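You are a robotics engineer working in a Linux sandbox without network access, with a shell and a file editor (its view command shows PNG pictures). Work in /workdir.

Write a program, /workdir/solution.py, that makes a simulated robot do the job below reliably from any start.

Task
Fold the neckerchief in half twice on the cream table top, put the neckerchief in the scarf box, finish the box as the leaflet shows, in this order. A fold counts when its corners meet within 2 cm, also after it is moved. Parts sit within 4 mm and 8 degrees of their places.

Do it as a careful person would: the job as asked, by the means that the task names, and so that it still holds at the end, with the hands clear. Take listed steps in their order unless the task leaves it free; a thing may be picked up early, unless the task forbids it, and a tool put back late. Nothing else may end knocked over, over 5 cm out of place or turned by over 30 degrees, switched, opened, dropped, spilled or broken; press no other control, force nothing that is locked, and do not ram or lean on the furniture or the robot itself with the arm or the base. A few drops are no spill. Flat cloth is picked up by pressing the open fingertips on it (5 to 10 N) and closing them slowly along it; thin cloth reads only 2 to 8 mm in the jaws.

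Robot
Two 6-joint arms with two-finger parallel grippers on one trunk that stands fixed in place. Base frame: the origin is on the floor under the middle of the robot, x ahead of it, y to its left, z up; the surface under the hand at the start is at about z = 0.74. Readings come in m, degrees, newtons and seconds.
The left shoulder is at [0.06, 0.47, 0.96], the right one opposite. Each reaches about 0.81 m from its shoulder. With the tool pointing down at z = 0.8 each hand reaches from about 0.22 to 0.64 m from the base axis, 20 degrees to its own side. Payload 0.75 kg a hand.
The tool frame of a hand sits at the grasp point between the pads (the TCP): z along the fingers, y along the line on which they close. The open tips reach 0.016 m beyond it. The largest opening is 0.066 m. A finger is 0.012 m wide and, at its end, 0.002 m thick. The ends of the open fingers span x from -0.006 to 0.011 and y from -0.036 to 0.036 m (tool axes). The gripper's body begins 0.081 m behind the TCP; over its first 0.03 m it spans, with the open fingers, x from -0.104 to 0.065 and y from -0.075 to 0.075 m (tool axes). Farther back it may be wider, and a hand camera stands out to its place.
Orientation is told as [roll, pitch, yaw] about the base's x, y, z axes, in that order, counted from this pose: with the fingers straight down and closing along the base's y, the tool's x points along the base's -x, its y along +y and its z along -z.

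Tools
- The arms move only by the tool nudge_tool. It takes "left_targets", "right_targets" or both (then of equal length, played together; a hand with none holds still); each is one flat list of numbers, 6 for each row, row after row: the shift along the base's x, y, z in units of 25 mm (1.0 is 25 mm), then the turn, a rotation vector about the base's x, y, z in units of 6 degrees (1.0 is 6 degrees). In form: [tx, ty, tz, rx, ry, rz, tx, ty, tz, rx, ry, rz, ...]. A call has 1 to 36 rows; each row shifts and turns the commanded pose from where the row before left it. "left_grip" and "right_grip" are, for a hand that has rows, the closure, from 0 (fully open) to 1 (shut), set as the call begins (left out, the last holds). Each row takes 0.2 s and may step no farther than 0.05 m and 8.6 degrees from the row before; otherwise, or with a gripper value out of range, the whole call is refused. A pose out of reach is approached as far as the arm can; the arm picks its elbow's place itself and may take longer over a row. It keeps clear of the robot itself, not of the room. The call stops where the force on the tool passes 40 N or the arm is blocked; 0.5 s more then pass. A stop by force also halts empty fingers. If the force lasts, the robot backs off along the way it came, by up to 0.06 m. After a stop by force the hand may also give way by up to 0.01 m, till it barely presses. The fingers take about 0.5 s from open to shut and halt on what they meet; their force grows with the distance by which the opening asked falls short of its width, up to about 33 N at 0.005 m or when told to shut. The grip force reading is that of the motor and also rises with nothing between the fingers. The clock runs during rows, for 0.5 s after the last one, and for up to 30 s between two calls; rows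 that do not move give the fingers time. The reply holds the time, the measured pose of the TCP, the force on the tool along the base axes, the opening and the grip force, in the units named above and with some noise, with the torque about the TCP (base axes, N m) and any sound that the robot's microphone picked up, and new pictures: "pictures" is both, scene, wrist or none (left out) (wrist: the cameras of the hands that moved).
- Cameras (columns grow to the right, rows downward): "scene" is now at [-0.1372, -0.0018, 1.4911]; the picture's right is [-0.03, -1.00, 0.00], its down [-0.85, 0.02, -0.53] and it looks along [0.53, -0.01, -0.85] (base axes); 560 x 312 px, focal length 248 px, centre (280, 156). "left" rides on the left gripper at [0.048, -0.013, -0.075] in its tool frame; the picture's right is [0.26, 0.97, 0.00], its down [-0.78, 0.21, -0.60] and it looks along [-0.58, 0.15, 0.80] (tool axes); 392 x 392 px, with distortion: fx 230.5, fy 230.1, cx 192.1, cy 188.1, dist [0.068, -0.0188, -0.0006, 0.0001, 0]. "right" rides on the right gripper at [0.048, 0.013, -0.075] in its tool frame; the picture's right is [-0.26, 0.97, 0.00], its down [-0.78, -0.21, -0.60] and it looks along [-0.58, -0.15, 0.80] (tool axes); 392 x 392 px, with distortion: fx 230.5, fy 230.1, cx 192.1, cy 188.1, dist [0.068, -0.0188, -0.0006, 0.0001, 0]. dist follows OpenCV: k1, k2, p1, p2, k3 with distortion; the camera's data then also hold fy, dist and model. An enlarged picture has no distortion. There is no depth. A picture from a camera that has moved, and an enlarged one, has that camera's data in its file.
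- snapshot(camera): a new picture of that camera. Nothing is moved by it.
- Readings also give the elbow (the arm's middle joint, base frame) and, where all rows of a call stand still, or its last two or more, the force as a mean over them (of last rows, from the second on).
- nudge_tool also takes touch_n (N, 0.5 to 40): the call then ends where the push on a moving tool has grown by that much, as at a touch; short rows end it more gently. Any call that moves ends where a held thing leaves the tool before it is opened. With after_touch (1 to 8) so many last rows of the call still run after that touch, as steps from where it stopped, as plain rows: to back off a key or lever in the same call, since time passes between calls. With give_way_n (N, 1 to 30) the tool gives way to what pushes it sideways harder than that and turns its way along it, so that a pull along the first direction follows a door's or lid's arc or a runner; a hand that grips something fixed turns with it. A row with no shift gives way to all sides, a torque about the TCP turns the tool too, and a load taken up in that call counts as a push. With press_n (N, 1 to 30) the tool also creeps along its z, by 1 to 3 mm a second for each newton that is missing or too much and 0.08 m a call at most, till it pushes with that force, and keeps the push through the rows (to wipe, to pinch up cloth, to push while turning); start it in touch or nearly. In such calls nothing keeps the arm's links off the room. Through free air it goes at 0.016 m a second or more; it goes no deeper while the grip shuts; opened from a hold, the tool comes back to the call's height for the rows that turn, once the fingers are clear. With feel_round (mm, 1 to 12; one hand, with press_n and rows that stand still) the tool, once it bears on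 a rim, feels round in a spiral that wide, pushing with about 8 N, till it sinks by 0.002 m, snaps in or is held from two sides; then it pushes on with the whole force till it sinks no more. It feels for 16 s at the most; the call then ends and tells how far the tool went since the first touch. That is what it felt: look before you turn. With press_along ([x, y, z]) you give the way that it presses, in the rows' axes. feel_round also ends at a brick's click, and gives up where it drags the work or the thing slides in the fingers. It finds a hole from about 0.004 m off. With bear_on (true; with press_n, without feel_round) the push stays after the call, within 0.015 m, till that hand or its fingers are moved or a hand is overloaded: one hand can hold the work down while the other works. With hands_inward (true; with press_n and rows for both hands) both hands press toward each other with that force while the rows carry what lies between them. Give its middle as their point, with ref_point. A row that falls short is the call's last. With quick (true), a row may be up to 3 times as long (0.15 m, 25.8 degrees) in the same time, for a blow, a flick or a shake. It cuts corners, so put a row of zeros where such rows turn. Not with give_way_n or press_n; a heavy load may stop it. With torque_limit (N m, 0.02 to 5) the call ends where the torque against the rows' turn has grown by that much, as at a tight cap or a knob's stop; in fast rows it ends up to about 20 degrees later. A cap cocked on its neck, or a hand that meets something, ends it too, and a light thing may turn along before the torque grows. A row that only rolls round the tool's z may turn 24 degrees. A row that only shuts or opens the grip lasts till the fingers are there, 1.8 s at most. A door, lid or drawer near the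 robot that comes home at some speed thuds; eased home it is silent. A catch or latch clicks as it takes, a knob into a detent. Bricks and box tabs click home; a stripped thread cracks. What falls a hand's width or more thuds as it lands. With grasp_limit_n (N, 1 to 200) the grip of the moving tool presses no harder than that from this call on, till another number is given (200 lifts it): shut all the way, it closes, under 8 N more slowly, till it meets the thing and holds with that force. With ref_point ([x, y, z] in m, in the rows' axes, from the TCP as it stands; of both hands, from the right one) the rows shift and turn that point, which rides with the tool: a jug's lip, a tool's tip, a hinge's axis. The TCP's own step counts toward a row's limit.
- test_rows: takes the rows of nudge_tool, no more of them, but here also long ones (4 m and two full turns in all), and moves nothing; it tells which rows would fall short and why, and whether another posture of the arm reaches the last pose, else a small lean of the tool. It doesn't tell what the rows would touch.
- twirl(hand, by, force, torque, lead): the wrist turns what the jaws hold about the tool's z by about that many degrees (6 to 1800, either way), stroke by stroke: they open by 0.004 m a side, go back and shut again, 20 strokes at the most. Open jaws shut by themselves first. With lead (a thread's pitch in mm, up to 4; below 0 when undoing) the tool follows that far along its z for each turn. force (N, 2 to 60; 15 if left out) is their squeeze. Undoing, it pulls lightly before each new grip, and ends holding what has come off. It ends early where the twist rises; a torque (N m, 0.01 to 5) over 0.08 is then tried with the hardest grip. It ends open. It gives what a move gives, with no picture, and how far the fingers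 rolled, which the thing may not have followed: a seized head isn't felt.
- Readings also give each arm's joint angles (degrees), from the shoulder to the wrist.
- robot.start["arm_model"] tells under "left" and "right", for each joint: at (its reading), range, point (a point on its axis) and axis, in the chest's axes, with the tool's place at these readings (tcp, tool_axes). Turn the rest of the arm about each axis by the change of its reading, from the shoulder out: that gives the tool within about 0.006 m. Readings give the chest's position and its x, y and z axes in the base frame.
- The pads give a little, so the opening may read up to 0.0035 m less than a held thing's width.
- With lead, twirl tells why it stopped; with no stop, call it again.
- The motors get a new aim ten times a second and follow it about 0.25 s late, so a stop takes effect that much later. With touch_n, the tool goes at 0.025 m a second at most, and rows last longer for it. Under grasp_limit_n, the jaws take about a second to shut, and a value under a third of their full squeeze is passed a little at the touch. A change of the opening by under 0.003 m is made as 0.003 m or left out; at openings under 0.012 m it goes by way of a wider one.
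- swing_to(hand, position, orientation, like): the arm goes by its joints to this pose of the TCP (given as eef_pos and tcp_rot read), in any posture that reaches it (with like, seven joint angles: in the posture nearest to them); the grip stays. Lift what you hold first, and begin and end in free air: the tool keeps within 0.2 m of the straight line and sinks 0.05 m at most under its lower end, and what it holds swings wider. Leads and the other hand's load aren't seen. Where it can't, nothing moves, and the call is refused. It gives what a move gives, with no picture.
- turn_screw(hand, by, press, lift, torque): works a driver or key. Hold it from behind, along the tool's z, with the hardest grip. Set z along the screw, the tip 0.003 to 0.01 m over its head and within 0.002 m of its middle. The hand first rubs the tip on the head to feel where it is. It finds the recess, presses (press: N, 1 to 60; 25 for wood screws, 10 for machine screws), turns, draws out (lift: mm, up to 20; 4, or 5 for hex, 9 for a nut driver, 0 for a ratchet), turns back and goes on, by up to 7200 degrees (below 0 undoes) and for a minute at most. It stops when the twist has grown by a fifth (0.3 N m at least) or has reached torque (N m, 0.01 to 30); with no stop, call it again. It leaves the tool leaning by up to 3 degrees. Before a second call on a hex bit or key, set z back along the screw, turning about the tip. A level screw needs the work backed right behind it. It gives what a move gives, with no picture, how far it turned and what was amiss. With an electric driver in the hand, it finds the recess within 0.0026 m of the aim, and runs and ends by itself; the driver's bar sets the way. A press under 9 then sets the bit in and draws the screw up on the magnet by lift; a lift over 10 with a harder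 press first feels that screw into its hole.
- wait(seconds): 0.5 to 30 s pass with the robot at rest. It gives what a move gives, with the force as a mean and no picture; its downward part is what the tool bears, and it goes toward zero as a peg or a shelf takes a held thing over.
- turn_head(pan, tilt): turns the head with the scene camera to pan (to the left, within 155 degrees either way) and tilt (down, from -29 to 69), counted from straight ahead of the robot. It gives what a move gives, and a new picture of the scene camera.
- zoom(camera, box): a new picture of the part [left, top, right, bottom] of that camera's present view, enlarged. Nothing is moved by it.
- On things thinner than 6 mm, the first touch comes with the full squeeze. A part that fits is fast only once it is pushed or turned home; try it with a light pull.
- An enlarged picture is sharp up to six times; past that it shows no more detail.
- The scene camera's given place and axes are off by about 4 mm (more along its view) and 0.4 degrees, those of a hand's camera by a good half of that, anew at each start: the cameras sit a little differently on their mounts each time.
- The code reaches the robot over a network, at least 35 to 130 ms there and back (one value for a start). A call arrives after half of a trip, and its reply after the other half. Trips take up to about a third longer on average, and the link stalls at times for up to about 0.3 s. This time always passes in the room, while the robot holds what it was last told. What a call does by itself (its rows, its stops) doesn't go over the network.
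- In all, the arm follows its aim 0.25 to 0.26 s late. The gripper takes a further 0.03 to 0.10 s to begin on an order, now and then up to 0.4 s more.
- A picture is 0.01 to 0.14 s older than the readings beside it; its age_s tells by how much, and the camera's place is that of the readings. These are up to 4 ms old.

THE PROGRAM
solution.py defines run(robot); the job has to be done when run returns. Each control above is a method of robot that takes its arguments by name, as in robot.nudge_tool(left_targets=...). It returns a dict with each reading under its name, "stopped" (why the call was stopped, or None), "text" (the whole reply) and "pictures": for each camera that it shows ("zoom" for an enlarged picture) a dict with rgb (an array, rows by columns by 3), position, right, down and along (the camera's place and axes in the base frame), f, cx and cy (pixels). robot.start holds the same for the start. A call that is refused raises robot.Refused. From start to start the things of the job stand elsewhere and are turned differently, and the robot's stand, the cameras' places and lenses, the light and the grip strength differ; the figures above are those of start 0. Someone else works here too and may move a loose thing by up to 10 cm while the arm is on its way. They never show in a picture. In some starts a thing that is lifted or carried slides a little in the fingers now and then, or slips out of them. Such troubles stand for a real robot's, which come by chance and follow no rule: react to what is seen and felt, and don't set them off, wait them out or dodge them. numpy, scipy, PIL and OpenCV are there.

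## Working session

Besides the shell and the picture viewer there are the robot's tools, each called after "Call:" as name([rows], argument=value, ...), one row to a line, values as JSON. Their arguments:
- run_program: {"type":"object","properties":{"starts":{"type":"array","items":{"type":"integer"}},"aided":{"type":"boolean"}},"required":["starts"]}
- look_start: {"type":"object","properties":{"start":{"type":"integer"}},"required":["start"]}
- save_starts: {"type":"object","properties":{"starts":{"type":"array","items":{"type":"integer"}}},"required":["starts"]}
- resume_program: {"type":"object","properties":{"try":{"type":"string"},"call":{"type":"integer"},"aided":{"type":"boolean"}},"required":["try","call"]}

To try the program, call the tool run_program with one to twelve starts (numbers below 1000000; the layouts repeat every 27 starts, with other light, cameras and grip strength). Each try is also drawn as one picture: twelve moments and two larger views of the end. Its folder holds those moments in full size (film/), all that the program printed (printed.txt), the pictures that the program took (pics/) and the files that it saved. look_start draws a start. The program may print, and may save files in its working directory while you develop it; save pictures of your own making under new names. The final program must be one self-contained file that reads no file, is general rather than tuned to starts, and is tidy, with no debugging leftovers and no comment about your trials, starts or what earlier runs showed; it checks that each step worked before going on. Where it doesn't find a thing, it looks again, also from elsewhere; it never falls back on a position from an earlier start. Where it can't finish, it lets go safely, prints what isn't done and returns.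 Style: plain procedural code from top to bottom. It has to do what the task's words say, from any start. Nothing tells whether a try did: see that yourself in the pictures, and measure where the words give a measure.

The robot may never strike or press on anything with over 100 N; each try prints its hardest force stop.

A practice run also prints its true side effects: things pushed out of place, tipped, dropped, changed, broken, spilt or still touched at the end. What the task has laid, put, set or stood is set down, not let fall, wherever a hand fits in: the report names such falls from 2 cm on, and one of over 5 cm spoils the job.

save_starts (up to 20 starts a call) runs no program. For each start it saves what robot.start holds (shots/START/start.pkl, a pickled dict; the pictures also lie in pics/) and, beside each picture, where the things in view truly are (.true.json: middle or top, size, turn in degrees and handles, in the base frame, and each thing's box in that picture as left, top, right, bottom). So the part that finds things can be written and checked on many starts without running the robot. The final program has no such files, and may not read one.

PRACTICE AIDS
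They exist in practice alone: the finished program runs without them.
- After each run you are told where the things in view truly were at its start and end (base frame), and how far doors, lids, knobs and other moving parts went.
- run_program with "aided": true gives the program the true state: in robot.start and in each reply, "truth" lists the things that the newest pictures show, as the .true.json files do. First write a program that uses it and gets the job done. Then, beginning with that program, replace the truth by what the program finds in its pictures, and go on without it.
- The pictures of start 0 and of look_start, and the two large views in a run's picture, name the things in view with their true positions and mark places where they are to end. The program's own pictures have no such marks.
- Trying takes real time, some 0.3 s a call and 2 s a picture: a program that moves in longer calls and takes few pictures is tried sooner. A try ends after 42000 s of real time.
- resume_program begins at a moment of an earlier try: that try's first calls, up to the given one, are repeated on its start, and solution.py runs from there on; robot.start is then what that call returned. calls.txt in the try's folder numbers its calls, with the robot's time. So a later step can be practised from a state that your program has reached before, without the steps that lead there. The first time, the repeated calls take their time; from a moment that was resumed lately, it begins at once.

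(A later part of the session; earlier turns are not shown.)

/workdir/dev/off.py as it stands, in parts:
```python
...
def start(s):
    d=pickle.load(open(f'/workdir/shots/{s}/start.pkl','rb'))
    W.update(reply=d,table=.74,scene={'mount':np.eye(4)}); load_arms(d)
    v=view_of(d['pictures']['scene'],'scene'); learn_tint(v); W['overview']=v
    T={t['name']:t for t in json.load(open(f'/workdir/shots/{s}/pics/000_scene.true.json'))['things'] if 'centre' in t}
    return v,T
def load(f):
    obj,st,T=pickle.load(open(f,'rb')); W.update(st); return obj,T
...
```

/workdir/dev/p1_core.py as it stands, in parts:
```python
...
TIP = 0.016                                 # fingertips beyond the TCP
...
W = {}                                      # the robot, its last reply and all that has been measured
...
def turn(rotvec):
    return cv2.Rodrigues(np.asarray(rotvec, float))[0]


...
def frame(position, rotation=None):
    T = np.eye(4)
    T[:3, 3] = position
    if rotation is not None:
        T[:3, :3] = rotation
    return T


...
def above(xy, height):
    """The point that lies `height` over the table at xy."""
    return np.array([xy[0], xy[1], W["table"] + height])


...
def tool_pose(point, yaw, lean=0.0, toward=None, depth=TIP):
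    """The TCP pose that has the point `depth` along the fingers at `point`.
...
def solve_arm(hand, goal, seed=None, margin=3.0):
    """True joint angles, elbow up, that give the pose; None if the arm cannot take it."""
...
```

```bash
cd /workdir; cat dev/p7b_fold.py dev/p8_dev.py dev/x_util.py; cat dev/m_y.py; cat tmp/m_carry.py
```

```text
# ---------------------------------------------------------------- folding

MIDDLE_HOLD = np.array([CLOTH / 2, 0.014])
STEP_LEAN = 30
MIDDLE_PATCHES = [patch((CLOTH / 2 - half, CLOTH / 2 + half), (0.006, depth)) for half, depth in ((0.06, 0.15), (0.09, 0.18), (0.045, 0.21))]


def ahead():
    """How much farther off than usual the table begins."""
    return max(W["near"] - 0.222, 0.0)


def edge_middle(plan, edge):
    """The sheet at the middle of an edge, set along it by the dots and by the stripe's length from the corners."""
    sheet, stripe = edge[3, 0], 0.0172
    middle = on_sheet(sheet, (CLOTH / 2, stripe))
    fits = [fit_print(plan, sheet, uv) for uv in MIDDLE_PATCHES]
    shifts = [0.0] + [(on_sheet(fit, (CLOTH / 2, stripe)) - middle) @ sheet[1] for fit, miss in fits if miss < 0.15]
    for first, way in ((0, 1), (6, -1)):
        if all((i, 0) in edge for i in range(first, 3, way)):
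            points = [on_sheet(edge[i, 0], (NODES[i] - way * (NODES[0] - stripe) * (i == first), stripe)) for i in range(first, 3 + way, way)]
            shifts.append(way * (CLOTH / 2 - stripe - sum(map(dist, points, points[1:]))))
    note("middle", np.array(shifts) * 1000)
    return np.vstack([sheet[0] + np.median(shifts) * sheet[1], sheet[1:]])


def pinch_pair(plan, spots):
    """Both hands pinch their spots (xy, yaw, lean), after a close look."""
    hover(spots)
    seen = {hand: close_look(hand, plan, spot[0]) for hand, spot in spots.items()}
    return all(xy is not None for xy in seen.values()) and pinch({hand: (seen[hand], *spots[hand][1:]) for hand in spots})


def middle_spots(plan, edges):
    """Pinches (xy, yaw, lean) for both hands at the middles of two opposite edges; None if there are none."""
    choices = []
    for pair in zip(edges, edges[2:] + edges[:2]):
        if all((3, 0) in edge for edge in pair) and pair[0][3, 0][2] @ heading(-90) > 0.6:
            sheets = {hand: edge_middle(plan, edge) for hand, edge in zip(HANDS, pair)}
            spots, total = {}, 0
            for hand, sheet in sheets.items():
                xy = on_sheet(sheet, MIDDLE_HOLD) + OFFSET[hand] * sheet[1] * np.sign(sheet[1][0])
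                cost, yaw, lean = pinch_choice(hand, xy, sheet[1], bearing(sheet[2]))
                spots[hand], total = (xy, yaw, lean), total + cost
            choices.append((total, spots))
    cost, spots = min(choices, key=lambda choice: choice[0], default=(np.inf, None))
    return spots if cost < 4 else None


def bar_pose(hand, grip, x, y, height, line, roll):
    """A hand's pose at its end of a fold that runs from the right hand to the left one in the direction `line`.

    grip: the hand's distance from the fold's middle, its yaw from `line` and its lean; roll: the turn about the fold.
    """
    half, yaw, lean = grip
    point = above(np.array([x, y]) + SIDE[hand] * half * heading(line), height)
    R = turn(np.append(-np.radians(roll) * heading(line), 0)) @ tool_pose(point, line + yaw, lean)[:3, :3]
    return frame(point - TIP * R[:, 2], R)


def bar_grips(spots, half):
    """The grips of two hands that have pinched these spots, and the middle and the direction of their fold."""
    left, right = (spots[hand][0] for hand in HANDS)
    line = wrap(bearing(left - right) - 90) + 90
    grips = {hand: (half, 180 * round((yaw - line) / 180), lean) for hand, (_, yaw, lean) in spots.items()}
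    return grips, (left + right) / 2, line


def carry_bar(grips, path, step=0.03, **options):
    """Takes the fold through (x, y, height, line, roll); tells whether it has got there and is still held."""
    paths = {hand: [bar_pose(hand, grips[hand], *point) for point in path] for hand in HANDS}
    glide(paths, step, **options)
    note("bar", [((pose(hand) - paths[hand][-1])[:3, 3] * 1000).round() for hand in HANDS], [opening(hand) for hand in HANDS])
    return holds_cloth(*HANDS) and all(gap(pose(hand), paths[hand][-1])[0] < 0.04 for hand in HANDS)


def lay_fold(grips, y, tag):
    """Lays the cloth that hangs from its fold down toward the robot, with the fingers pointing back along it."""
    x = OPT["end"]
    path = [(x + way, y, height, 90, roll) for way, height, roll in OPT["lay" + tag]]
    if not carry_bar(grips, [(x + 0.2, y, 0.24, 90, 36), path[0]]) or not carry_bar(grips, path[:1], rest=8):
        return False
    hanging("hang" + tag)
    mark("hang" + tag)
    if not carry_bar(grips, path[1:], 0.125, quick=True, rest=1):
        return False
    carry_bar(grips, [(x - 0.02, y, 0.014, 90, 18), (x - 0.045, y, 0.014, 90, 0)], 0.015)
    meet("laid" + tag)
    still(HANDS, 3, {hand: 0.02 for hand in HANDS})
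    glide({hand: [shifted(pose(hand), [-0.015, 0, 0.01]), shifted(pose(hand), [-0.01, 0, 0.09])] for hand in HANDS}, step=0.012)
    return True


def first_fold(plan, spots):
    """Lifts the cloth by the middles of two edges, so that it hangs double, and lays it down again."""
    if not pinch_pair(plan, spots):
        return False
    grips, (x, y), line = bar_grips(spots, 0.182)
    if not carry_bar(grips, [(x, y, 0.12, line, 0), (x, y, 0.24, line, 10), (0.48, W["fold line"], 0.25, 90, 24)]):
        return False
    return lay_fold(grips, W["fold line"], "A")


def cloth_ends(plan, start, way):
    """How far the cloth goes on from a point in this way."""
    filled = cloth_outline(plan)[1].astype(np.float32)
    steps = np.arange(0, 0.25, 0.001)
    inside = map_coordinates(filled, ((start + steps[:, None] * unit(way) - plan["low"]) / plan["cell"]).T, order=1)
    return float(steps[np.argmax(np.r_[inside[:-1], 0] < 0.5)])


def edge_step(plan, xy, way):
    """How far from xy, in this way, the upper layer ends (told by its stripe), the lowest one, and the fingers begin."""
    steps = np.arange(-0.035, 0.03, 0.0005)
    points = xy + steps[:, None, None] * way + np.linspace(-0.03, 0.03, 61)[:, None] * [-way[1], way[0]]
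    ink, red, dark = (map_coordinates(plan[part].astype(np.float32), np.moveaxis((points - plan["low"]) / plan["cell"], -1, 0), order=1)
                      for part in ("ink", "red", "dark"))
    white = np.clip(ink[:, 18:-18].mean(1) - 0.3, 0, 1) * (abs(steps + 0.0172) < 0.009)
    last = steps[red[:, 18:-18].mean(1) > 0.5].max(initial=steps[0])
    dark = cv2.connectedComponents((dark > 0.3).astype(np.uint8))[1]
    dark = (dark > 0) & np.isin(dark, dark[-20:])
    fingers = [steps[side.any(1)].min(initial=steps[-1]) for side in np.array_split(dark, 2, 1)]
    return float(white @ steps / max(white.sum(), 1e-6)) + 0.0172, float(last), float(np.mean(fingers))


def pinch_step(hand, plan, xy, out):
    """Pinches both layers at their open edge, at xy. On two free layers the fingers would take only the upper one.

    So the leaning tips stand on the strip by which the lower layer juts out, and the ridge lifts the upper one into the pads.
    """
    yaw = bearing(out)
    hover({hand: (xy, yaw, STEP_LEAN)})
    xy = close_look(hand, plan, xy)
    if xy is None:
        return False
    aim = xy + out * 0.009
    for _ in range(4):
        press_on({hand: (aim, yaw, STEP_LEAN)}, 0.005)
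        view = hand_view(hand)
        top, low, fingers = edge_step(cloth_plan(view, xy - 0.06, xy + 0.06, cell=0.001), xy, out)
        miss = fingers - min((top + low) / 2 - 0.001, top + 0.003)
        dump("step", (view, xy, out))
        note("step", np.array([top, low, fingers, miss]) * 1000)
        if abs(miss) < 0.0018:
            W['far tips'] = tips(hand)
            gather([hand])
            glide({hand: [tool_pose(tips(hand) + UP * 0.012, yaw, 20, -90 * SIDE[hand])]}, step=0.01, rest=1)
            return holds_cloth(hand)
        aim = aim - out * np.clip(miss, -0.008, 0.008)
    return False


def sideways(near, far, length, path, **options):
    """Takes the fold through (way still to go, near height, near roll, far height, far roll)."""
    side, paths = SIDE[near], {near: [], far: []}
    for way, *ends in path:
        for hand, x, yaw, lean, (height, roll) in ((near, 0.0, 180, 6, ends[:2]), (far, length, 0, OPT["far lean"], ends[2:])):
            point = above((0.278 + ahead() + x, side * (way - 0.11)), height)
            R = turn([np.radians(roll * side), 0, 0]) @ tool_pose(point, yaw, lean)[:3, :3]
            paths[hand].append(frame(point - TIP * R[:, 2], R))
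    glide(paths, **options)
    note("bar", [((pose(hand) - paths[hand][-1])[:3, 3] * 1000).round() for hand in HANDS], [opening(hand) for hand in HANDS])
    return holds_cloth(*HANDS) and all(gap(pose(hand), paths[hand][-1])[0] < 0.04 for hand in HANDS)


def second_hang(near, far, length):
    way = 0.11 + SIDE[near] * tips(near)[1]
    if not sideways(near, far, length, [(way, 0.12, -12, 0.12, 25), (way + 0.03, 0.22, -28, 0.22, 50), (0.235, 0.22, -50, 0.22, 85)], rest=4):
        return False
    oc("upB")
    mark("upB")
    return True


def second_lay(near, far, length):
    path = OPT["layB"]
    if not sideways(near, far, length, path[:1], step=0.015) or not sideways(near, far, length, path[:1], rest=8):
        return False
    oc("hangB")
    if not sideways(near, far, length, path[1:], step=0.125, quick=True, rest=1):
        return False
    meet("laid2")
    still(HANDS, 3, {hand: 0.02 for hand in HANDS})
    glide({hand: [shifted(pose(hand), -0.03 * pose(hand)[:3, 2]), shifted(pose(hand), -0.05 * pose(hand)[:3, 2] + 0.04 * UP)] for hand in HANDS}, step=0.012)
    swing({hand: shifted(pose(hand), [0, 0.15 * SIDE[hand], 0.03]) for hand in [near]})
    return True


# ======== development only
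import pickle, base64, zlib, time
np.set_printoptions(precision=3, suppress=True, linewidth=200)
LOG = open("log.txt", "w")
CALLS = [0]
def note(*a):
    print("%.0f #%d" % (W["reply"]["time_s"], CALLS[0]), *a, file=LOG, flush=True)
class Tap:
    def __init__(self, robot): self._r = robot; self.start = robot.start; self.Refused = robot.Refused
    def __getattr__(self, name):
        def call(**kw):
            r = getattr(self._r, name)(**kw); CALLS[0] += 1
            if r.get("truth"):
                for t in r["truth"]: TRUTH[t["name"] + ("" if "centre" in t else " top")] = t
            if r.get("stopped") and "as much as was asked" not in r["stopped"] or "short" in r["text"]:
                note("!!", name, r.get("stopped"), [l for l in r["text"].split("\n") if "short" in l])
            for l in r["text"].split("\n"):
                if "sound" in l or "hear" in l: note("~~", l)
            return r
        return call
TRUTH = {}
def mark(name):
    pickle.dump(({k: v for k, v in W.items() if k != "robot" and isinstance(k, str)}, CALLS[0]), open("mark_%s.pkl" % name, "wb"))
    note("MARK", name, CALLS[0])
def dump(name, obj):
    pickle.dump((obj, {k: v for k, v in W.items() if k != "robot" and isinstance(k, str)}, dict(TRUTH)), open("%03d_%s.pkl" % (CALLS[0], name), "wb"))
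def begin(robot):
    if STATE:
        st = robot.start
        key = min(STATE, key=lambda k: abs(k[-1] - st.get("time_s", k[-1])) + (np.abs(np.array(k[:-1]) - st["left_joint angles"]).sum() if "left_joint angles" in st else 0))
        state, n = pickle.loads(zlib.decompress(base64.b64decode(STATE[key])))
        W.update(state); W["robot"] = Tap(robot); CALLS[0] = n; W["reply"]["pictures"] = {}
        if "left_eef_pos" in robot.start: W["reply"] = robot.start
        note("resumed", n, list(st)[:6]); look()
        return False
    W.update(robot=Tap(robot), reply=robot.start, table=0.74, scene={"mount": np.eye(4)})
    load_arms(robot.start)
    return True
def oc(tag=''):
    look()
    if 'neckerchief' not in TRUTH: return None
    t=TRUTH['neckerchief']; note(tag,np.array(t['own_corners']).ravel(),t['lies_open']); return np.array(t['own_corners'])
def st(tag,h):
    r=W['reply']; note(tag,tips(h),r[h+'_ft_force'],r[h+'_grip_width'],r[h+'_gripper_force'])
PEEK=[0]
def peek(tag,hands):
    if PEEK[0]:
        for h in hands: dump("peek_%s_%s"%(tag,h),hand_view(h))
def meet(tag):
    c=oc(tag)
    if c is not None:
        d=sorted((round(1000*dist(c[i],c[j])),i,j) for i in range(4) for j in range(i)); note(tag,'MEET',d[:2],'max',d[-1][0])
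    return c
OFFSET={'left':0,'right':0}
def hanging(tag):
    c=oc()
    if c is None: return
    for h in HANDS:
        t=tips(h); k=np.argsort(abs(c[:,1]-t[1]))[:2]; note(tag,h,k,[(c[i]-t)*1000 for i in sorted(k)])
OPT={}
import os
def pick(options):
    k=len(os.listdir('/workdir/runs')); note('PICK',k,options[k%len(options)]); return options[k%len(options)]
C0=[None]
def drawn(tag):
    c=oc()
    if c is not None and C0[0] is not None: note('DRAWN',tag,((c-C0[0])[:,1]*1000).round())
def zone(V, c=(.42, 0), b=.25): V.append(look_at([above(c, 0)], b))
def brief(tag,h,t0):
    r=W['reply']
    note(tag,'dt %.1f'%(r['time_s']-t0),'z %.4f'%tips(h)[2],'tilt %.1f %.1f'%tuple(np.degrees(pose(h)[2,[1,0]])),'fz',r[h+'_ft_force'][2],'w',r[h+'_grip_width'],'F',r[h+'_gripper_force'])
def crop(v): return {'rgb':cv2.resize(v['rgb'][10:290,56:336],(312,312))}
def guarded(f):
    def run(robot):
        V=[]; begin(robot)
        try: f(V)
        except Exception as e:
            import traceback; note('EXC',' | '.join(l.strip() for l in traceback.format_exc().split('\n') if '~' not in l and '^' not in l)[-420:])
        dump('x',V)
    return run
def read_fold():
    plan=see_cloth()
    edge=[e for e in by_edges(flat_part(plan)) if (3,0) in e and (3,2) in e][0]; sh=edge_middle(plan,edge); fold=edge[3,2]
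    al=unit(sh[1])*np.sign(sh[1][1]); rim=on_sheet(sh,(CLOTH/2,0)); inner=on_sheet(fold,(CLOTH/2,NODES[2])); spine=inner+unit(fold[2])*cloth_ends(plan,inner,fold[2])
    note('steps',[(np.array(edge_step(plan,rim+al*d,unit(rim-spine)))*1000).round(1) for d in (.15,.07,0,-.07,-.15)],rim,spine)
    return plan,rim,al,spine
def stag(tag):
    c=oc()
    if c is not None: note('STAG',tag,((c[0]-c[1])*1000).round(),((c[3]-c[2])*1000).round())
@guarded
def run(V):
    lay_out(); y=W['fold line']
    grips={h:min(((.182,a,0) for a in (0,180)),key=lambda g:gap(pose(h),bar_pose(h,g,.555,y,.185,90,95))[1]) for h in HANDS}
    def go(path,**o): return carry_bar(grips,[(x,y,h,90,r) for x,h,r in path],**o)
    mode=os.environ.get('MODE') or pick(['v1','v2'])
    if mode=='v1':
        go([(.59,.185,95)],rest=8); stag('hang')
        go([(.51,.165,100),(.435,.13,95),(.393,.09,78),(.373,.055,60),(.361,.03,46),(.355,.016,36)],step=.125,quick=True,rest=1)
    else:
        go([(.62,.19,100)],rest=8); stag('hang')
        go([(.54,.165,105),(.49,.135,108)],step=.125,quick=True,rest=2); stag('touch')
        go([(.44,.13,108)],step=.015,rest=2); stag('drag')
        go([(.405,.095,82),(.38,.06,62),(.365,.03,46),(.355,.016,36)],step=.02,rest=1)
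    stag('laid'); go([(.32,.014,18),(.275,.014,0)],step=.015); stag('dragged')
    still(HANDS, 3, {hand: 0.02 for hand in HANDS})
    glide({hand: [shifted(pose(hand), [-0.015, 0, 0.01]), shifted(pose(hand), [-0.01, 0, 0.09])] for hand in HANDS}, step=0.012)
    park(*HANDS); stag('free'); mark('fold1'); V.append(see_cloth()['view'])
    if 'MOCK' not in globals(): read_fold()
def e2(V):
    plan=see_cloth(); c=meet('start'); h='right'; W['box']=np.array([.388,-.4364,0])
    pts=plan['low']+cloth_outline(plan)[0]*plan['cell']
    (cx,cy),(a,b),ang=cv2.minAreaRect(pts.astype(np.float32)); note('rect',cx,cy,a,b,ang)
    way=wrap(ang,90)+90; n=heading(way); mid=np.array([cx,cy]); edge=mid-n*cloth_ends(plan,mid,-n); note('edge',edge,way)
    if 'MOCK' in globals(): way=95; n=heading(way); edge=np.array([.358,-.149]); mid=edge+.1*n
    mode='scoop'
    yaw=way-90
    if mode=='plough':
        w=.045; T=tool_pose(above(edge+n*(w/2-.008),.007),yaw,10,way)
    else:
        w=.035; T=tool_pose(above(edge+n*(w/2*.707-.008),.002+w/2*.707),yaw,45,way)
        L=tool_pose(above(mid+n*.02,.006),-90,10,-90); swing({'left':shifted(L,UP*.07)},grips={'left':0.05}); come_down({'left':L},.05); still(['left'],6,press_n=4,bear_on=True)
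    swing({h:shifted(T,UP*.07)},grips={h:w}); come_down({h:T},w)
    still([h],6,press_n=4,press_along=[0,0,-1]); p0=tips(h); V.append(hand_view(h))
    nudge({h:[np.r_[n*.002,0,0,0,0]]*(10 if mode=='plough' else 16)+[np.zeros(6)]*2},press_n=4,press_along=[0,0,-1]); note('moved',(tips(h)-p0)*1000); V.append(hand_view(h))
    still([h],10,{h:0},press_n=5,press_along=[0,0,-1],grasp_limit_n=8); note('shut',opening(h)); V.append(hand_view(h)); meet('shut')
    if mode!='plough': lift(['left'],.06); park('left')
    lift([h],.02); note('lifted',opening(h)); mark('held')
    box=flat_frame(W['box']); centre=apply(box,[-.03,0,0])[:2]; b=90+wrap(W['box'][2],90)
    if np.dot(centre-W['box'][:2],[1,0])>0: note('box flipped?',W['box'])
    def at(d,z,lean): return tool_pose(above(centre+heading(b)*d,z),b-90,lean,b)
    glide({h:[at(.19,.08,40),at(.12,.08,40)]},step=.02,rest=1); V.append(look_at([above((.36,-.3),0)],.2))
    glide({h:[at(-.02,.07,40)]},step=.02,rest=1); V.append(look_at([above((.36,-.3),0)],.2)); meet('over')
    glide({h:[at(-.07,.05,30),at(-.09,.025,20)]},step=.015,rest=1); meet('in'); note('tips',tips(h),opening(h))
    still([h],3,{h:.02}); lift([h],.08); park(h); meet('boxed'); V.append(look_at([above(centre,0)],.16))

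OPT.update(end=.305,pre=.008,layA=[(.235,.185,56),(.155,.165,54),(.08,.125,50),(.038,.08,46),(.018,.05,42),(.006,.03,40),(0,.016,38)],
  layB=[(.235,.185,15,.16,90),(.155,.165,10,.14,90),(.08,.125,0,.11,85),(.04,.08,-6,.075,72),(.018,.05,-10,.045,60),(.006,.03,-12,.028,55),(0,.016,-12,.018,52)])
def e1(V):
    if 'MOCK' in globals():
        spots={'left':(np.array([.44,.17]),-85,0),'right':(np.array([.44,-.19]),95,0)}; globals()['close_look']=lambda h,p,xy:xy; first_fold(None,spots); park(*HANDS)
        spots={'left':(np.array([.3,-.045]),-180,0),'right':(np.array([.47,-.045]),0,6)}
        for h in HANDS[::-1]: hover({h:spots[h]},.1)
        note(take_and_lay(spots,'left','right')); park(*HANDS); return
    park(*HANDS); plan=see_cloth(); spots=middle_spots(plan,by_edges(flat_part(plan))); note('ok',first_fold(plan,spots))
    park(*HANDS); meet('fold1'); plan=see_cloth(); V.append(plan['view']); mark('fold1')
    edge=[e for e in by_edges(flat_part(plan)) if (3,0) in e and (3,2) in e][0]
    note('ok',second_fold(plan,edge)); park(*HANDS); meet('fold2'); V.append(see_cloth()['view']); mark('fold2')
@guarded
def run(V):
    lay_out()
    (e1 if CALLS[0]<200 else e2)(V)
```

```bash
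cd /workdir; cat dev/mock.py; cat dev/build.py; cat runs/090_start19/log.txt; cat start0/pics/000_scene.json | head -30
```

```text
"""dry run: python3 dev/mock.py mark.pkl  (runs solution.py on an ideal kinematic robot; pictures are stale)"""
import sys,os,pickle,glob; import numpy as np
os.makedirs('/workdir/tmp/mock',exist_ok=True); f=os.path.abspath(sys.argv[1]); os.chdir('/workdir/tmp/mock')
G={}; exec(compile(open('/workdir/solution.py').read(),'solution.py','exec'),G); W=G['W']
s,n=pickle.load(open(f,'rb')); R=G['Rotation']
def pic(v):
    T=v['given']; return dict(rgb=v['rgb'],position=T[:3,3],right=T[:3,0],down=T[:3,1],along=T[:3,2],f=v['f'][0],cx=v['centre'][0],cy=v['centre'][1])
P=pic(s['overview'])
class Mock:
    class Refused(Exception): pass
    def __init__(m): m.start=dict(s['reply'],pictures={}); m.r=m.start
    def out(m,**p): m.r=dict(m.r,stopped=None,text='',truth=None,pictures=p); return m.r
    def snapshot(m,camera): return m.out(**{camera:P})
    def zoom(m,camera,box): return m.out(zoom=P)
    def wait(m,seconds): return m.out()
    def nudge_tool(m,**k):
        r=m.r=dict(m.r)
        for h in G['HANDS']:
            if h+'_targets' not in k: continue
            rows=np.reshape(k[h+'_targets'],(-1,6)); lim=3 if k.get('quick') else 1
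            assert len(rows)<=36 and np.linalg.norm(rows[:,:3],axis=1).max()<=2*lim and np.linalg.norm(rows[:,3:],axis=1).max()<=1.433*lim,('refused',np.abs(rows).max(0))
            q=G['read_joints'](h,r); T=G['chain'](h,q)[0]; T[:3,3]=T[:3,3]; d=np.array(r[h+'_eef_pos'])-T[:3,3]; qs=[q]
            for row in rows:
                T=G['frame'](T[:3,3]+row[:3]*.025,G['turn'](np.radians(6*row[3:]))@T[:3,:3])
                for j in (0,):
                    q2=G['solve_arm'](h,W[h]['base']@T,q,-5)
                if q2 is None: print('MOCK short row',h,T[:3,3]); break
                q=q2; qs.append(q)
            jump=np.degrees(np.abs(np.diff(qs,axis=0))).max(0) if len(qs)>1 else 0
            if np.max(jump)>25 or len(sys.argv)>2 and np.max(jump)>1: print('MOCK',G['CALLS'][0],h,'rows',len(rows),'q',np.degrees(q).round(),'step',np.round(jump))
            T=G['chain'](h,q)[0]; a=list(r[h+'_joint angles'])
            for i,j in enumerate(G['JOINTS']): a[j]=float(np.degrees(q[i]))
            r[h+'_joint angles']=a; r[h+'_eef_pos']=T[:3,3]+d*0; r[h+'_tcp_rot']=R.from_matrix(T[:3,:3]@G['FINGERS_DOWN']).as_euler('xyz',degrees=True)
            if h+'_grip' in k: r[h+'_grip_width']=max(.066*(1-k[h+'_grip']),.0032)
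        return m.out(**({'left':P,'right':P} if k.get('pictures') else {}))
G['MOCK']=True; G['run'](Mock()); L=open('log.txt').read()
print(L[L.index('EXC'):][-600:] if 'EXC' in L else 'ok')
"""build.py main_file [mark.pkl] : concatenates dev/p*.py + main into solution.py"""
import sys,glob,zlib,base64,pickle
parts=sorted(glob.glob('/workdir/dev/p[1-7]*.py'))+['/workdir/dev/p8_dev.py']
src=''.join(open(p).read() for p in parts)
st={}
for f in sys.argv[2:]:
    b=open(f,'rb').read(); s,n=pickle.loads(b); print(f.split('/')[-2],'resume at call',n)
    s={k:v for k,v in s.items() if k!='overview'}; s['reply']={k:v for k,v in s['reply'].items() if k!='pictures'}
    st[tuple(s['reply']['left_joint angles'])+(s['reply']['time_s'],)]=base64.b64encode(zlib.compress(pickle.dumps((s,n)))).decode()
src+="STATE = %r\n"%st+open("/workdir/dev/x_util.py").read()+open(sys.argv[1]).read()
compile(src,'solution.py','exec')
open('/workdir/solution.py','w').write(src)
338 #191 resumed 191 ['stopped', 'text', 'time_s', 'left_eef_pos', 'left_tcp_rot', 'left_ft_force']
338 #194 middle [0.    2.878 2.327 8.084]
338 #195  [ 0.457  0.148  0.743  0.452  0.147  0.744  0.441 -0.245  0.742  0.453 -0.238  0.742] 0.5
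348 #196 close look right [-0.398 -0.051] 0.00
354 #203 down [array([-0.615, -1.203,  0.515])]
358 #205 pressed [array([4.355, 2.71 , 6.955])]
358 #206 step [ 4.799 11.     5.    -1.9  ]
364 #213 down [array([0.754, 1.034, 4.094])]
367 #215 pressed [array([4.636, 3.049, 7.232])]
367 #216 step [ 4.494 12.     7.75   0.503]
373 #217 pinched [('right', 0.0018)]
375 #220  [ 0.492  0.121  0.743  0.487  0.12   0.744  0.474 -0.217  0.742  0.484 -0.209  0.742] 0.47
375 #220 DRAWN far [ 35. -27.  35. -27.  33.  28.  31.  29.]
389 #229 down [array([ 1.897, -1.631,  2.685])]
392 #231 pressed [array([ 3.286, -3.291, -0.018])]
398 #232 stuck [0.009]
399 #233 stuck [0.009]
402 #234 pinched [('left', 0.0032)]
403 #235 lifted [0.0032, 0.0018]
403 #236  [ 0.476  0.119  0.743  0.472  0.117  0.744  0.433 -0.222  0.741  0.447 -0.215  0.742] 0.43
403 #236 DRAWN lifted [ 19. -29.  20. -30.  -8.  23.  -6.  23.]
403 #236 length 0.17474236554064035
407 #237 bar [array([ 3., -9., 11.]), array([9., 5., 9.])] [0.0032, 0.0018]
407 #238 upB [0.503 0.151 0.792 0.487 0.169 0.792 0.481 0.122 0.779 0.499 0.116 0.791] 0.08
407 #238 MARK upB 238
409 #240 bar [array([ 2.,  2., 10.]), array([-6.,  5.,  6.])] [0.0032, 0.0018]
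411 #241 bar [array([-0.,  1., -0.]), array([ 1., -2., -6.])] [0.0032, 0.0018]
411 #242 hangB [0.497 0.135 0.743 0.482 0.152 0.741 0.464 0.111 0.741 0.483 0.129 0.741] 0.08
413 #243 bar [array([-4.,  3., -6.]), array([-2., -8., -5.])] [0.0032, 0.0018]
413 #244 laid2 [0.516 0.05  0.742 0.5   0.061 0.745 0.482 0.049 0.741 0.504 0.046 0.741] 0.24
413 #244 laid2 MEET [(13, 3, 0), (16, 3, 1)] max 34
423 #247 ok True
430 #250 fold2 [0.516 0.05  0.742 0.501 0.061 0.745 0.482 0.05  0.741 0.504 0.046 0.741] 0.25
430 #250 fold2 MEET [(13, 3, 0), (16, 3, 1)] max 34
430 #251 MARK fold2 251
{"position": [-0.1372, -0.0018, 1.4911], "right": [-0.0255, -0.9997, 0.0], "down": [-0.8459, 0.0216, -0.5329], "along": [0.5327, -0.0136, -0.8462], "f": 248.1, "cx": 280.0, "cy": 156.0, "age_s": 0.032}
```

View /workdir/start0/pics/000_scene.png

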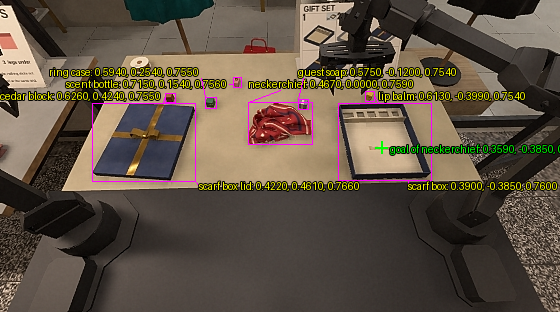

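```bash
cd /workdir; cat dev/off.py | head -50; cat > tmp/k1.py <<'E'
import sys; sys.path.insert(0,'/workdir/dev')
from off import *
import pickle
s,n=pickle.load(open('/workdir/runs/088_start19/mark_fold1.pkl','rb')); W.update(s)
def P(x,y,h,yaw,lean,roll):
    R=turn([np.radians(roll),0,0])@tool_pose(above((x,y),h),yaw,lean)[:3,:3]; return frame(above((x,y),h)-TIP*R[:,2],R)
for yaw,lean in ((180,6),(0,0),(0,10)):
  print(yaw,lean); q=None
  for y,h,r in [(-.045,.01,0),(-.045,.12,-12),(-.015,.22,-28),(.125,.22,-50),(.125,.195,-55),(.045,.17,-55),(-.03,.13,-55),(-.07,.09,-50),(-.09,.055,-42),(-.11,.018,-28)]:
    q2=solve_arm('left',P(.278,y,h,yaw,lean,r),q,-30)
    print(y,h,r,None if q2 is None else np.degrees(q2).round()); q=q2 if q2 is not None else q
print(np.degrees(W['left']['range']))
E
python3 tmp/k1.py
```

```text
"""offline helper: from off import *"""
import glob,pickle,json,sys
for _p in sorted(glob.glob('/workdir/dev/p[1-7]*.py')): exec(compile(open(_p).read(),_p,'exec'))
np.set_printoptions(precision=3,suppress=True,linewidth=200)
def note(*a): print(*a)
def mark(*a): pass
def dump(*a): pass
def loadpic(base):
    p=json.load(open(base+'.json')); p['rgb']=cv2.imread(base+'.png')[...,::-1].copy()
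    for k in('position','right','down','along'): p[k]=np.array(p[k])
    return p
def start(s):
    d=pickle.load(open(f'/workdir/shots/{s}/start.pkl','rb'))
    W.update(reply=d,table=.74,scene={'mount':np.eye(4)}); load_arms(d)
    v=view_of(d['pictures']['scene'],'scene'); learn_tint(v); W['overview']=v
    T={t['name']:t for t in json.load(open(f'/workdir/shots/{s}/pics/000_scene.true.json'))['things'] if 'centre' in t}
    return v,T
def load(f):
    obj,st,T=pickle.load(open(f,'rb')); W.update(st); return obj,T
def montage(path,ims,cols,sc=1):
    ims=[cv2.resize(np.ascontiguousarray(i),None,fx=sc,fy=sc,interpolation=cv2.INTER_AREA if sc<1 else cv2.INTER_CUBIC) if sc!=1 else i for i in ims]
    ims=[np.dstack([i]*3) if i.ndim==2 else i for i in ims]
    H=max(i.shape[0] for i in ims); Wd=max(i.shape[1] for i in ims)
    ims=[cv2.copyMakeBorder(np.ascontiguousarray(i),0,H-i.shape[0]+2,0,Wd-i.shape[1]+2,0) for i in ims]
    while len(ims)%cols: ims.append(ims[0]*0)
    cv2.imwrite(path,np.vstack([np.hstack(ims[i:i+cols]) for i in range(0,len(ims),cols)])[...,::-1])
def draw_corners(v,plan,corners,T=None,sc=1.0):
    lo=plan['low']; hi=lo+np.array(plan['ink'].shape)*plan['cell']; c=.0015/sc
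    im=plan_of(v,lo,hi,.002,c)[0][::-1,::-1].copy()
    def px(p): q=(np.asarray(p)[:2]-lo)/c; return (int(im.shape[1]-1-q[1]),int(im.shape[0]-1-q[0]))
    for sh,m in corners:
        for k in (1,2): cv2.line(im,px(sh[0]),px(sh[0]+.07*sh[k]),(0,255,0) if m<.5 else (0,160,255),1)
        cv2.putText(im,'%.2f'%m,px(sh[0]),0,.45,(0,0,0),1)
    if T and 'neckerchief' in T:
        for p in T['neckerchief']['own_corners']: cv2.circle(im,px(p),3,(0,255,255),1)
    return im
def draw_nodes(v,plan,sheets,T=None,sc=1.0):
    im=draw_corners(v,plan,[],T,sc); lo=plan['low']; c=.0015/sc
    def px(p): q=(np.asarray(p)[:2]-lo)/c; return (int(im.shape[1]-1-q[1]),int(im.shape[0]-1-q[0]))
    for n,sh in sheets.items():
        p=on_sheet(sh,NODES[list(n)])
        for k in (1,2): cv2.line(im,px(p-.012*sh[k]),px(p+.012*sh[k]),(0,255,0),1)
    return im
180 6
-0.045 0.01 0 [  65.   59.   49.    5.   74. -116.]
-0.045 0.12 -12 [  63.   41.   63.   11.   68. -121.]
-0.015 0.22 -28 [  58.   21.   81.   23.   58. -132.]
0.125 0.22 -50 [  38.   -2.  124.   63.   48. -186.]
0.125 0.195 -55 [  36.    2.  129.   77.   47. -203.]
0.045 0.17 -55 [  47.   14.  119.   84.   39. -203.]
-0.03 0.13 -55 [  54.   27.  106.   89.   34. -203.]
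-0.07 0.09 -50 [  58.   36.   95.   79.   30. -191.]
-0.09 0.055 -42 [  60.   43.   85.   57.   29. -168.]
-0.11 0.018 -28 [  64.   53.   65.   26.   42. -135.]
0 0
-0.045 0.01 0 [67. 57. 54. -0. 69. 67.]
-0.045 0.12 -12 [65. 39. 67.  5. 63. 63.]
-0.015 0.22 -28 [61. 19. 85. 16. 52. 53.]
0.125 0.22 -50 [ 40.  -5. 128.  65.  40.  -6.]
0.125 0.195 -55 [ 39.  -1. 133.  82.  40. -26.]
0.045 0.17 -55 [ 49.  11. 122.  91.  32. -28.]
-0.03 0.13 -55 [ 56.  25. 110.  99.  27. -31.]
-0.07 0.09 -50 [ 60.  34.  99.  87.  22. -17.]
-0.09 0.055 -42 [63. 41. 88. 57. 21. 14.]
-0.11 0.018 -28 [66. 51. 69. 19. 35. 53.]
0 10
-0.045 0.01 0 [ 71.  54.  60. -11.  63.  76.]
-0.045 0.12 -12 [69. 36. 73. -7. 57. 73.]
-0.015 0.22 -28 [65. 16. 90.  2. 45. 66.]
0.125 0.22 -50 [ 46.  -9. 133.  68.  25.  -6.]
0.125 0.195 -55 [ 44.  -5. 138.  97.  27. -36.]
0.045 0.17 -55 [ 55.   8. 127. 115.  21. -47.]
-0.03 0.13 -55 [ 61.  23. 114. 130.  17. -58.]
-0.07 0.09 -50 [ 65.  33. 103. 119.  11. -46.]
-0.09 0.055 -42 [67. 39. 92. 44.  8. 29.]
-0.11 0.018 -28 [70. 49. 74. -1. 27. 73.]
[[-175.  175.]
 [-104.   70.]
 [   2.  178.]
 [-175.  175.]
 [-105.  126.]
 [-175.  175.]]
```

```bash
cd /workdir; cat > tmp/k2.py <<'E'
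import sys; sys.path.insert(0,'/workdir/dev')
from off import *
import pickle
s,n=pickle.load(open('/workdir/runs/088_start19/mark_fold1.pkl','rb')); W.update(s)
def P(x,y,h,yaw,lean,roll):
    R=turn([np.radians(roll),0,0])@tool_pose(above((x,y),h),yaw,lean)[:3,:3]; return frame(above((x,y),h)-TIP*R[:,2],R)
for x in (.278,.33):
 for yaw,lean in ((180,6),(0,0)):
  print('x',x,yaw,lean)
  for h,r in [(.195,95),(.165,95),(.13,90),(.13,75),(.09,75),(.09,60),(.055,55),(.055,40),(.02,30),(.02,15),(.02,0)]:
    q=solve_arm('left',P(x,.3,h,yaw,lean,0),None,-30)
    for rr in np.linspace(0,r,12):
        q2=solve_arm('left',P(x,.3,h,yaw,lean,rr),q,-30); q=q if q2 is None else q2
    last=None
    for y in np.arange(.3,-.2,-.005):
        q2=solve_arm('left',P(x,y,h,yaw,lean,r),q,-30)
        if q2 is None: break
        q=q2
        lo,hi=W['left']['range'].T
        if (q>lo+.05).all() and (q<hi-.05).all() and q[2]>np.radians(25): last=(y,np.degrees(q).round())
    print('  ',h,r,last)
for s in range(27):
    v,T=start(s); b=T['scarf box']; l=T['scarf box lid']
    print(s,np.round(b.get('centre'),3),np.round(l['centre'],3),{k:l[k] for k in l if 'turn' in k or 'yaw' in k}, np.round(l['size'],2))
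E
python3 tmp/k2.py; grep -n "def lay_out" -A22 dev/p2_calib.py
```

```text
x 0.278 180 6
   0.195 95 None
   0.165 95 None
   0.13 90 None
   0.13 75 (np.float64(0.24499999999999994), array([  61.,   49.,   80.,  -26.,  123., -112.]))
   0.09 75 (np.float64(0.22499999999999992), array([  62.,   57.,   72.,  -25.,  123., -111.]))
   0.09 60 (np.float64(0.15499999999999986), array([  65.,   59.,   56.,  -19.,  123., -113.]))
   0.055 55 (np.float64(0.12499999999999983), array([  65.,   66.,   45.,  -17.,  122., -113.]))
   0.055 40 (np.float64(0.07499999999999979), array([  66.,   65.,   38.,  -11.,  116., -113.]))
   0.02 30 (np.float64(0.04499999999999976), array([  66.,   67.,   38.,   -7.,  105., -112.]))
   0.02 15 (np.float64(-0.010000000000000286), array([  66.,   66.,   36.,   -1.,   94., -113.]))
   0.02 0 (np.float64(-0.07000000000000034), array([  66.,   67.,   32.,    5.,   83., -115.]))
x 0.278 0 0
   0.195 95 None
   0.165 95 None
   0.13 90 (np.float64(0.295), array([ 61.,  50.,  92., -35., 123.,  70.]))
   0.13 75 (np.float64(0.22499999999999992), array([ 65.,  50.,  77., -30., 123.,  66.]))
   0.09 75 (np.float64(0.2099999999999999), array([ 65.,  57.,  71., -29., 122.,  67.]))
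   0.09 60 (np.float64(0.13999999999999985), array([ 67.,  60.,  53., -24., 123.,  65.]))
   0.055 55 (np.float64(0.11499999999999982), array([ 68.,  66.,  44., -21., 121.,  66.]))
   0.055 40 (np.float64(0.06499999999999978), array([ 68.,  66.,  37., -15., 114.,  67.]))
   0.02 30 (np.float64(0.034999999999999754), array([ 68.,  67.,  37., -11., 104.,  68.]))
   0.02 15 (np.float64(-0.020000000000000295), array([68., 66., 35., -6., 93., 69.]))
   0.02 0 (np.float64(-0.07500000000000034), array([68., 65., 36., -0., 79., 68.]))
x 0.33 180 6
   0.195 95 None
   0.165 95 None
   0.13 90 None
   0.13 75 (np.float64(0.25999999999999995), array([  55.,   51.,   75.,  -33.,  123., -119.]))
   0.09 75 (np.float64(0.23999999999999994), array([  56.,   59.,   67.,  -32.,  123., -118.]))
   0.09 60 (np.float64(0.17499999999999988), array([  59.,   61.,   52.,  -25.,  122., -120.]))
   0.055 55 (np.float64(0.14999999999999986), array([  60.,   67.,   44.,  -22.,  121., -119.]))
   0.055 40 (np.float64(0.09999999999999981), array([  60.,   66.,   37.,  -15.,  115., -119.]))
   0.02 30 (np.float64(0.06999999999999978), array([  60.,   67.,   37.,  -10.,  105., -118.]))
   0.02 15 (np.float64(0.014999999999999736), array([  60.,   66.,   35.,   -3.,   95., -119.]))
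   0.02 0 (np.float64(-0.04000000000000031), array([  60.,   65.,   35.,    5.,   82., -120.]))
x 0.33 0 0
   0.195 95 None
   0.165 95 None
   0.13 90 None
   0.13 75 (np.float64(0.23499999999999993), array([ 59.,  53.,  71., -37., 123.,  60.]))
   0.09 75 (np.float64(0.21999999999999992), array([ 60.,  60.,  65., -35., 123.,  61.]))
   0.09 60 (np.float64(0.15499999999999986), array([ 62.,  63.,  48., -29., 123.,  59.]))
   0.055 55 (np.float64(0.13999999999999985), array([ 62.,  66.,  45., -26., 118.,  60.]))
   0.055 40 (np.float64(0.0899999999999998), array([ 63.,  65.,  38., -19., 112.,  61.]))
   0.02 30 (np.float64(0.059999999999999776), array([ 63.,  66.,  38., -14., 102.,  63.]))
   0.02 15 (np.float64(0.004999999999999727), array([63., 65., 36., -7., 92., 63.]))
   0.02 0 (np.float64(-0.055000000000000326), array([63., 66., 33., -0., 81., 63.]))
0 [ 0.39  -0.385  0.76 ] [0.422 0.461 0.766] {'yaw': -96.0} [0.26 0.32 0.05]
165:def lay_out():
166-    """Notes where the table begins, and the y on which the cloth is spread: between box and lid, ahead of the robot."""
167-    W["middle"] = W["box"][1] + 0.385
168-    free = carton_corners("box", W["box"])[:, 1].max() + 0.23, carton_corners("lid", W["lid"])[:, 1].min() - 0.23
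169-    W["cloth middle"] = float(np.clip(0.0, *free) if free[0] < free[1] else np.mean(free))
170-    lines = [np.clip(y, free[0] - 0.023, max(free[1] + 0.02, free[0] - 0.023)) for y in (-0.045, 0.045)]
171-    W["fold line"] = float(lines[0] if lines[0] < -0.025 or abs(lines[0]) >= lines[1] else lines[1])
172-    W["cloth high"] = 0.05
173-    view = look()
174-    red, blue, light = colour(view, plan_of(view, (0.2, W["middle"] - 0.2), (0.3, W["middle"] + 0.3), 0.0, 0.004)[0])
175-    cream = ((np.hypot(red, blue) < 0.12) & (light > -0.4)).mean(1) > 0.3
176-    W["near"] = 0.2 + 0.004 * int(np.flatnonzero(np.r_[True, ~cream[:-5]]).max())
177-
178-
179-def calibrate():
180-    """Looks at the box and the lid with all three cameras, and from that finds how the readings are off."""
181-    target = {"left": "lid", "right": "box"}
182-    for attempt in range(4):
183-        park(*HANDS)
184-        head = W["robot"].turn_head(pan=(0, 0, 6, -6)[attempt], tilt=(44, 48, 50, 50)[attempt])
185-        learn_tint(view_of(head["pictures"]["scene"], "scene"))
186-        views = []
187-        for name in SHAPES:Traceback (most recent call last):
  File "/workdir/tmp/k2.py", line 23, in <module>
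    v,T=start(s); b=T['scarf box']; l=T['scarf box lid']
                    ~^^^^^^^^^^^^^
KeyError: 'scarf box'
```

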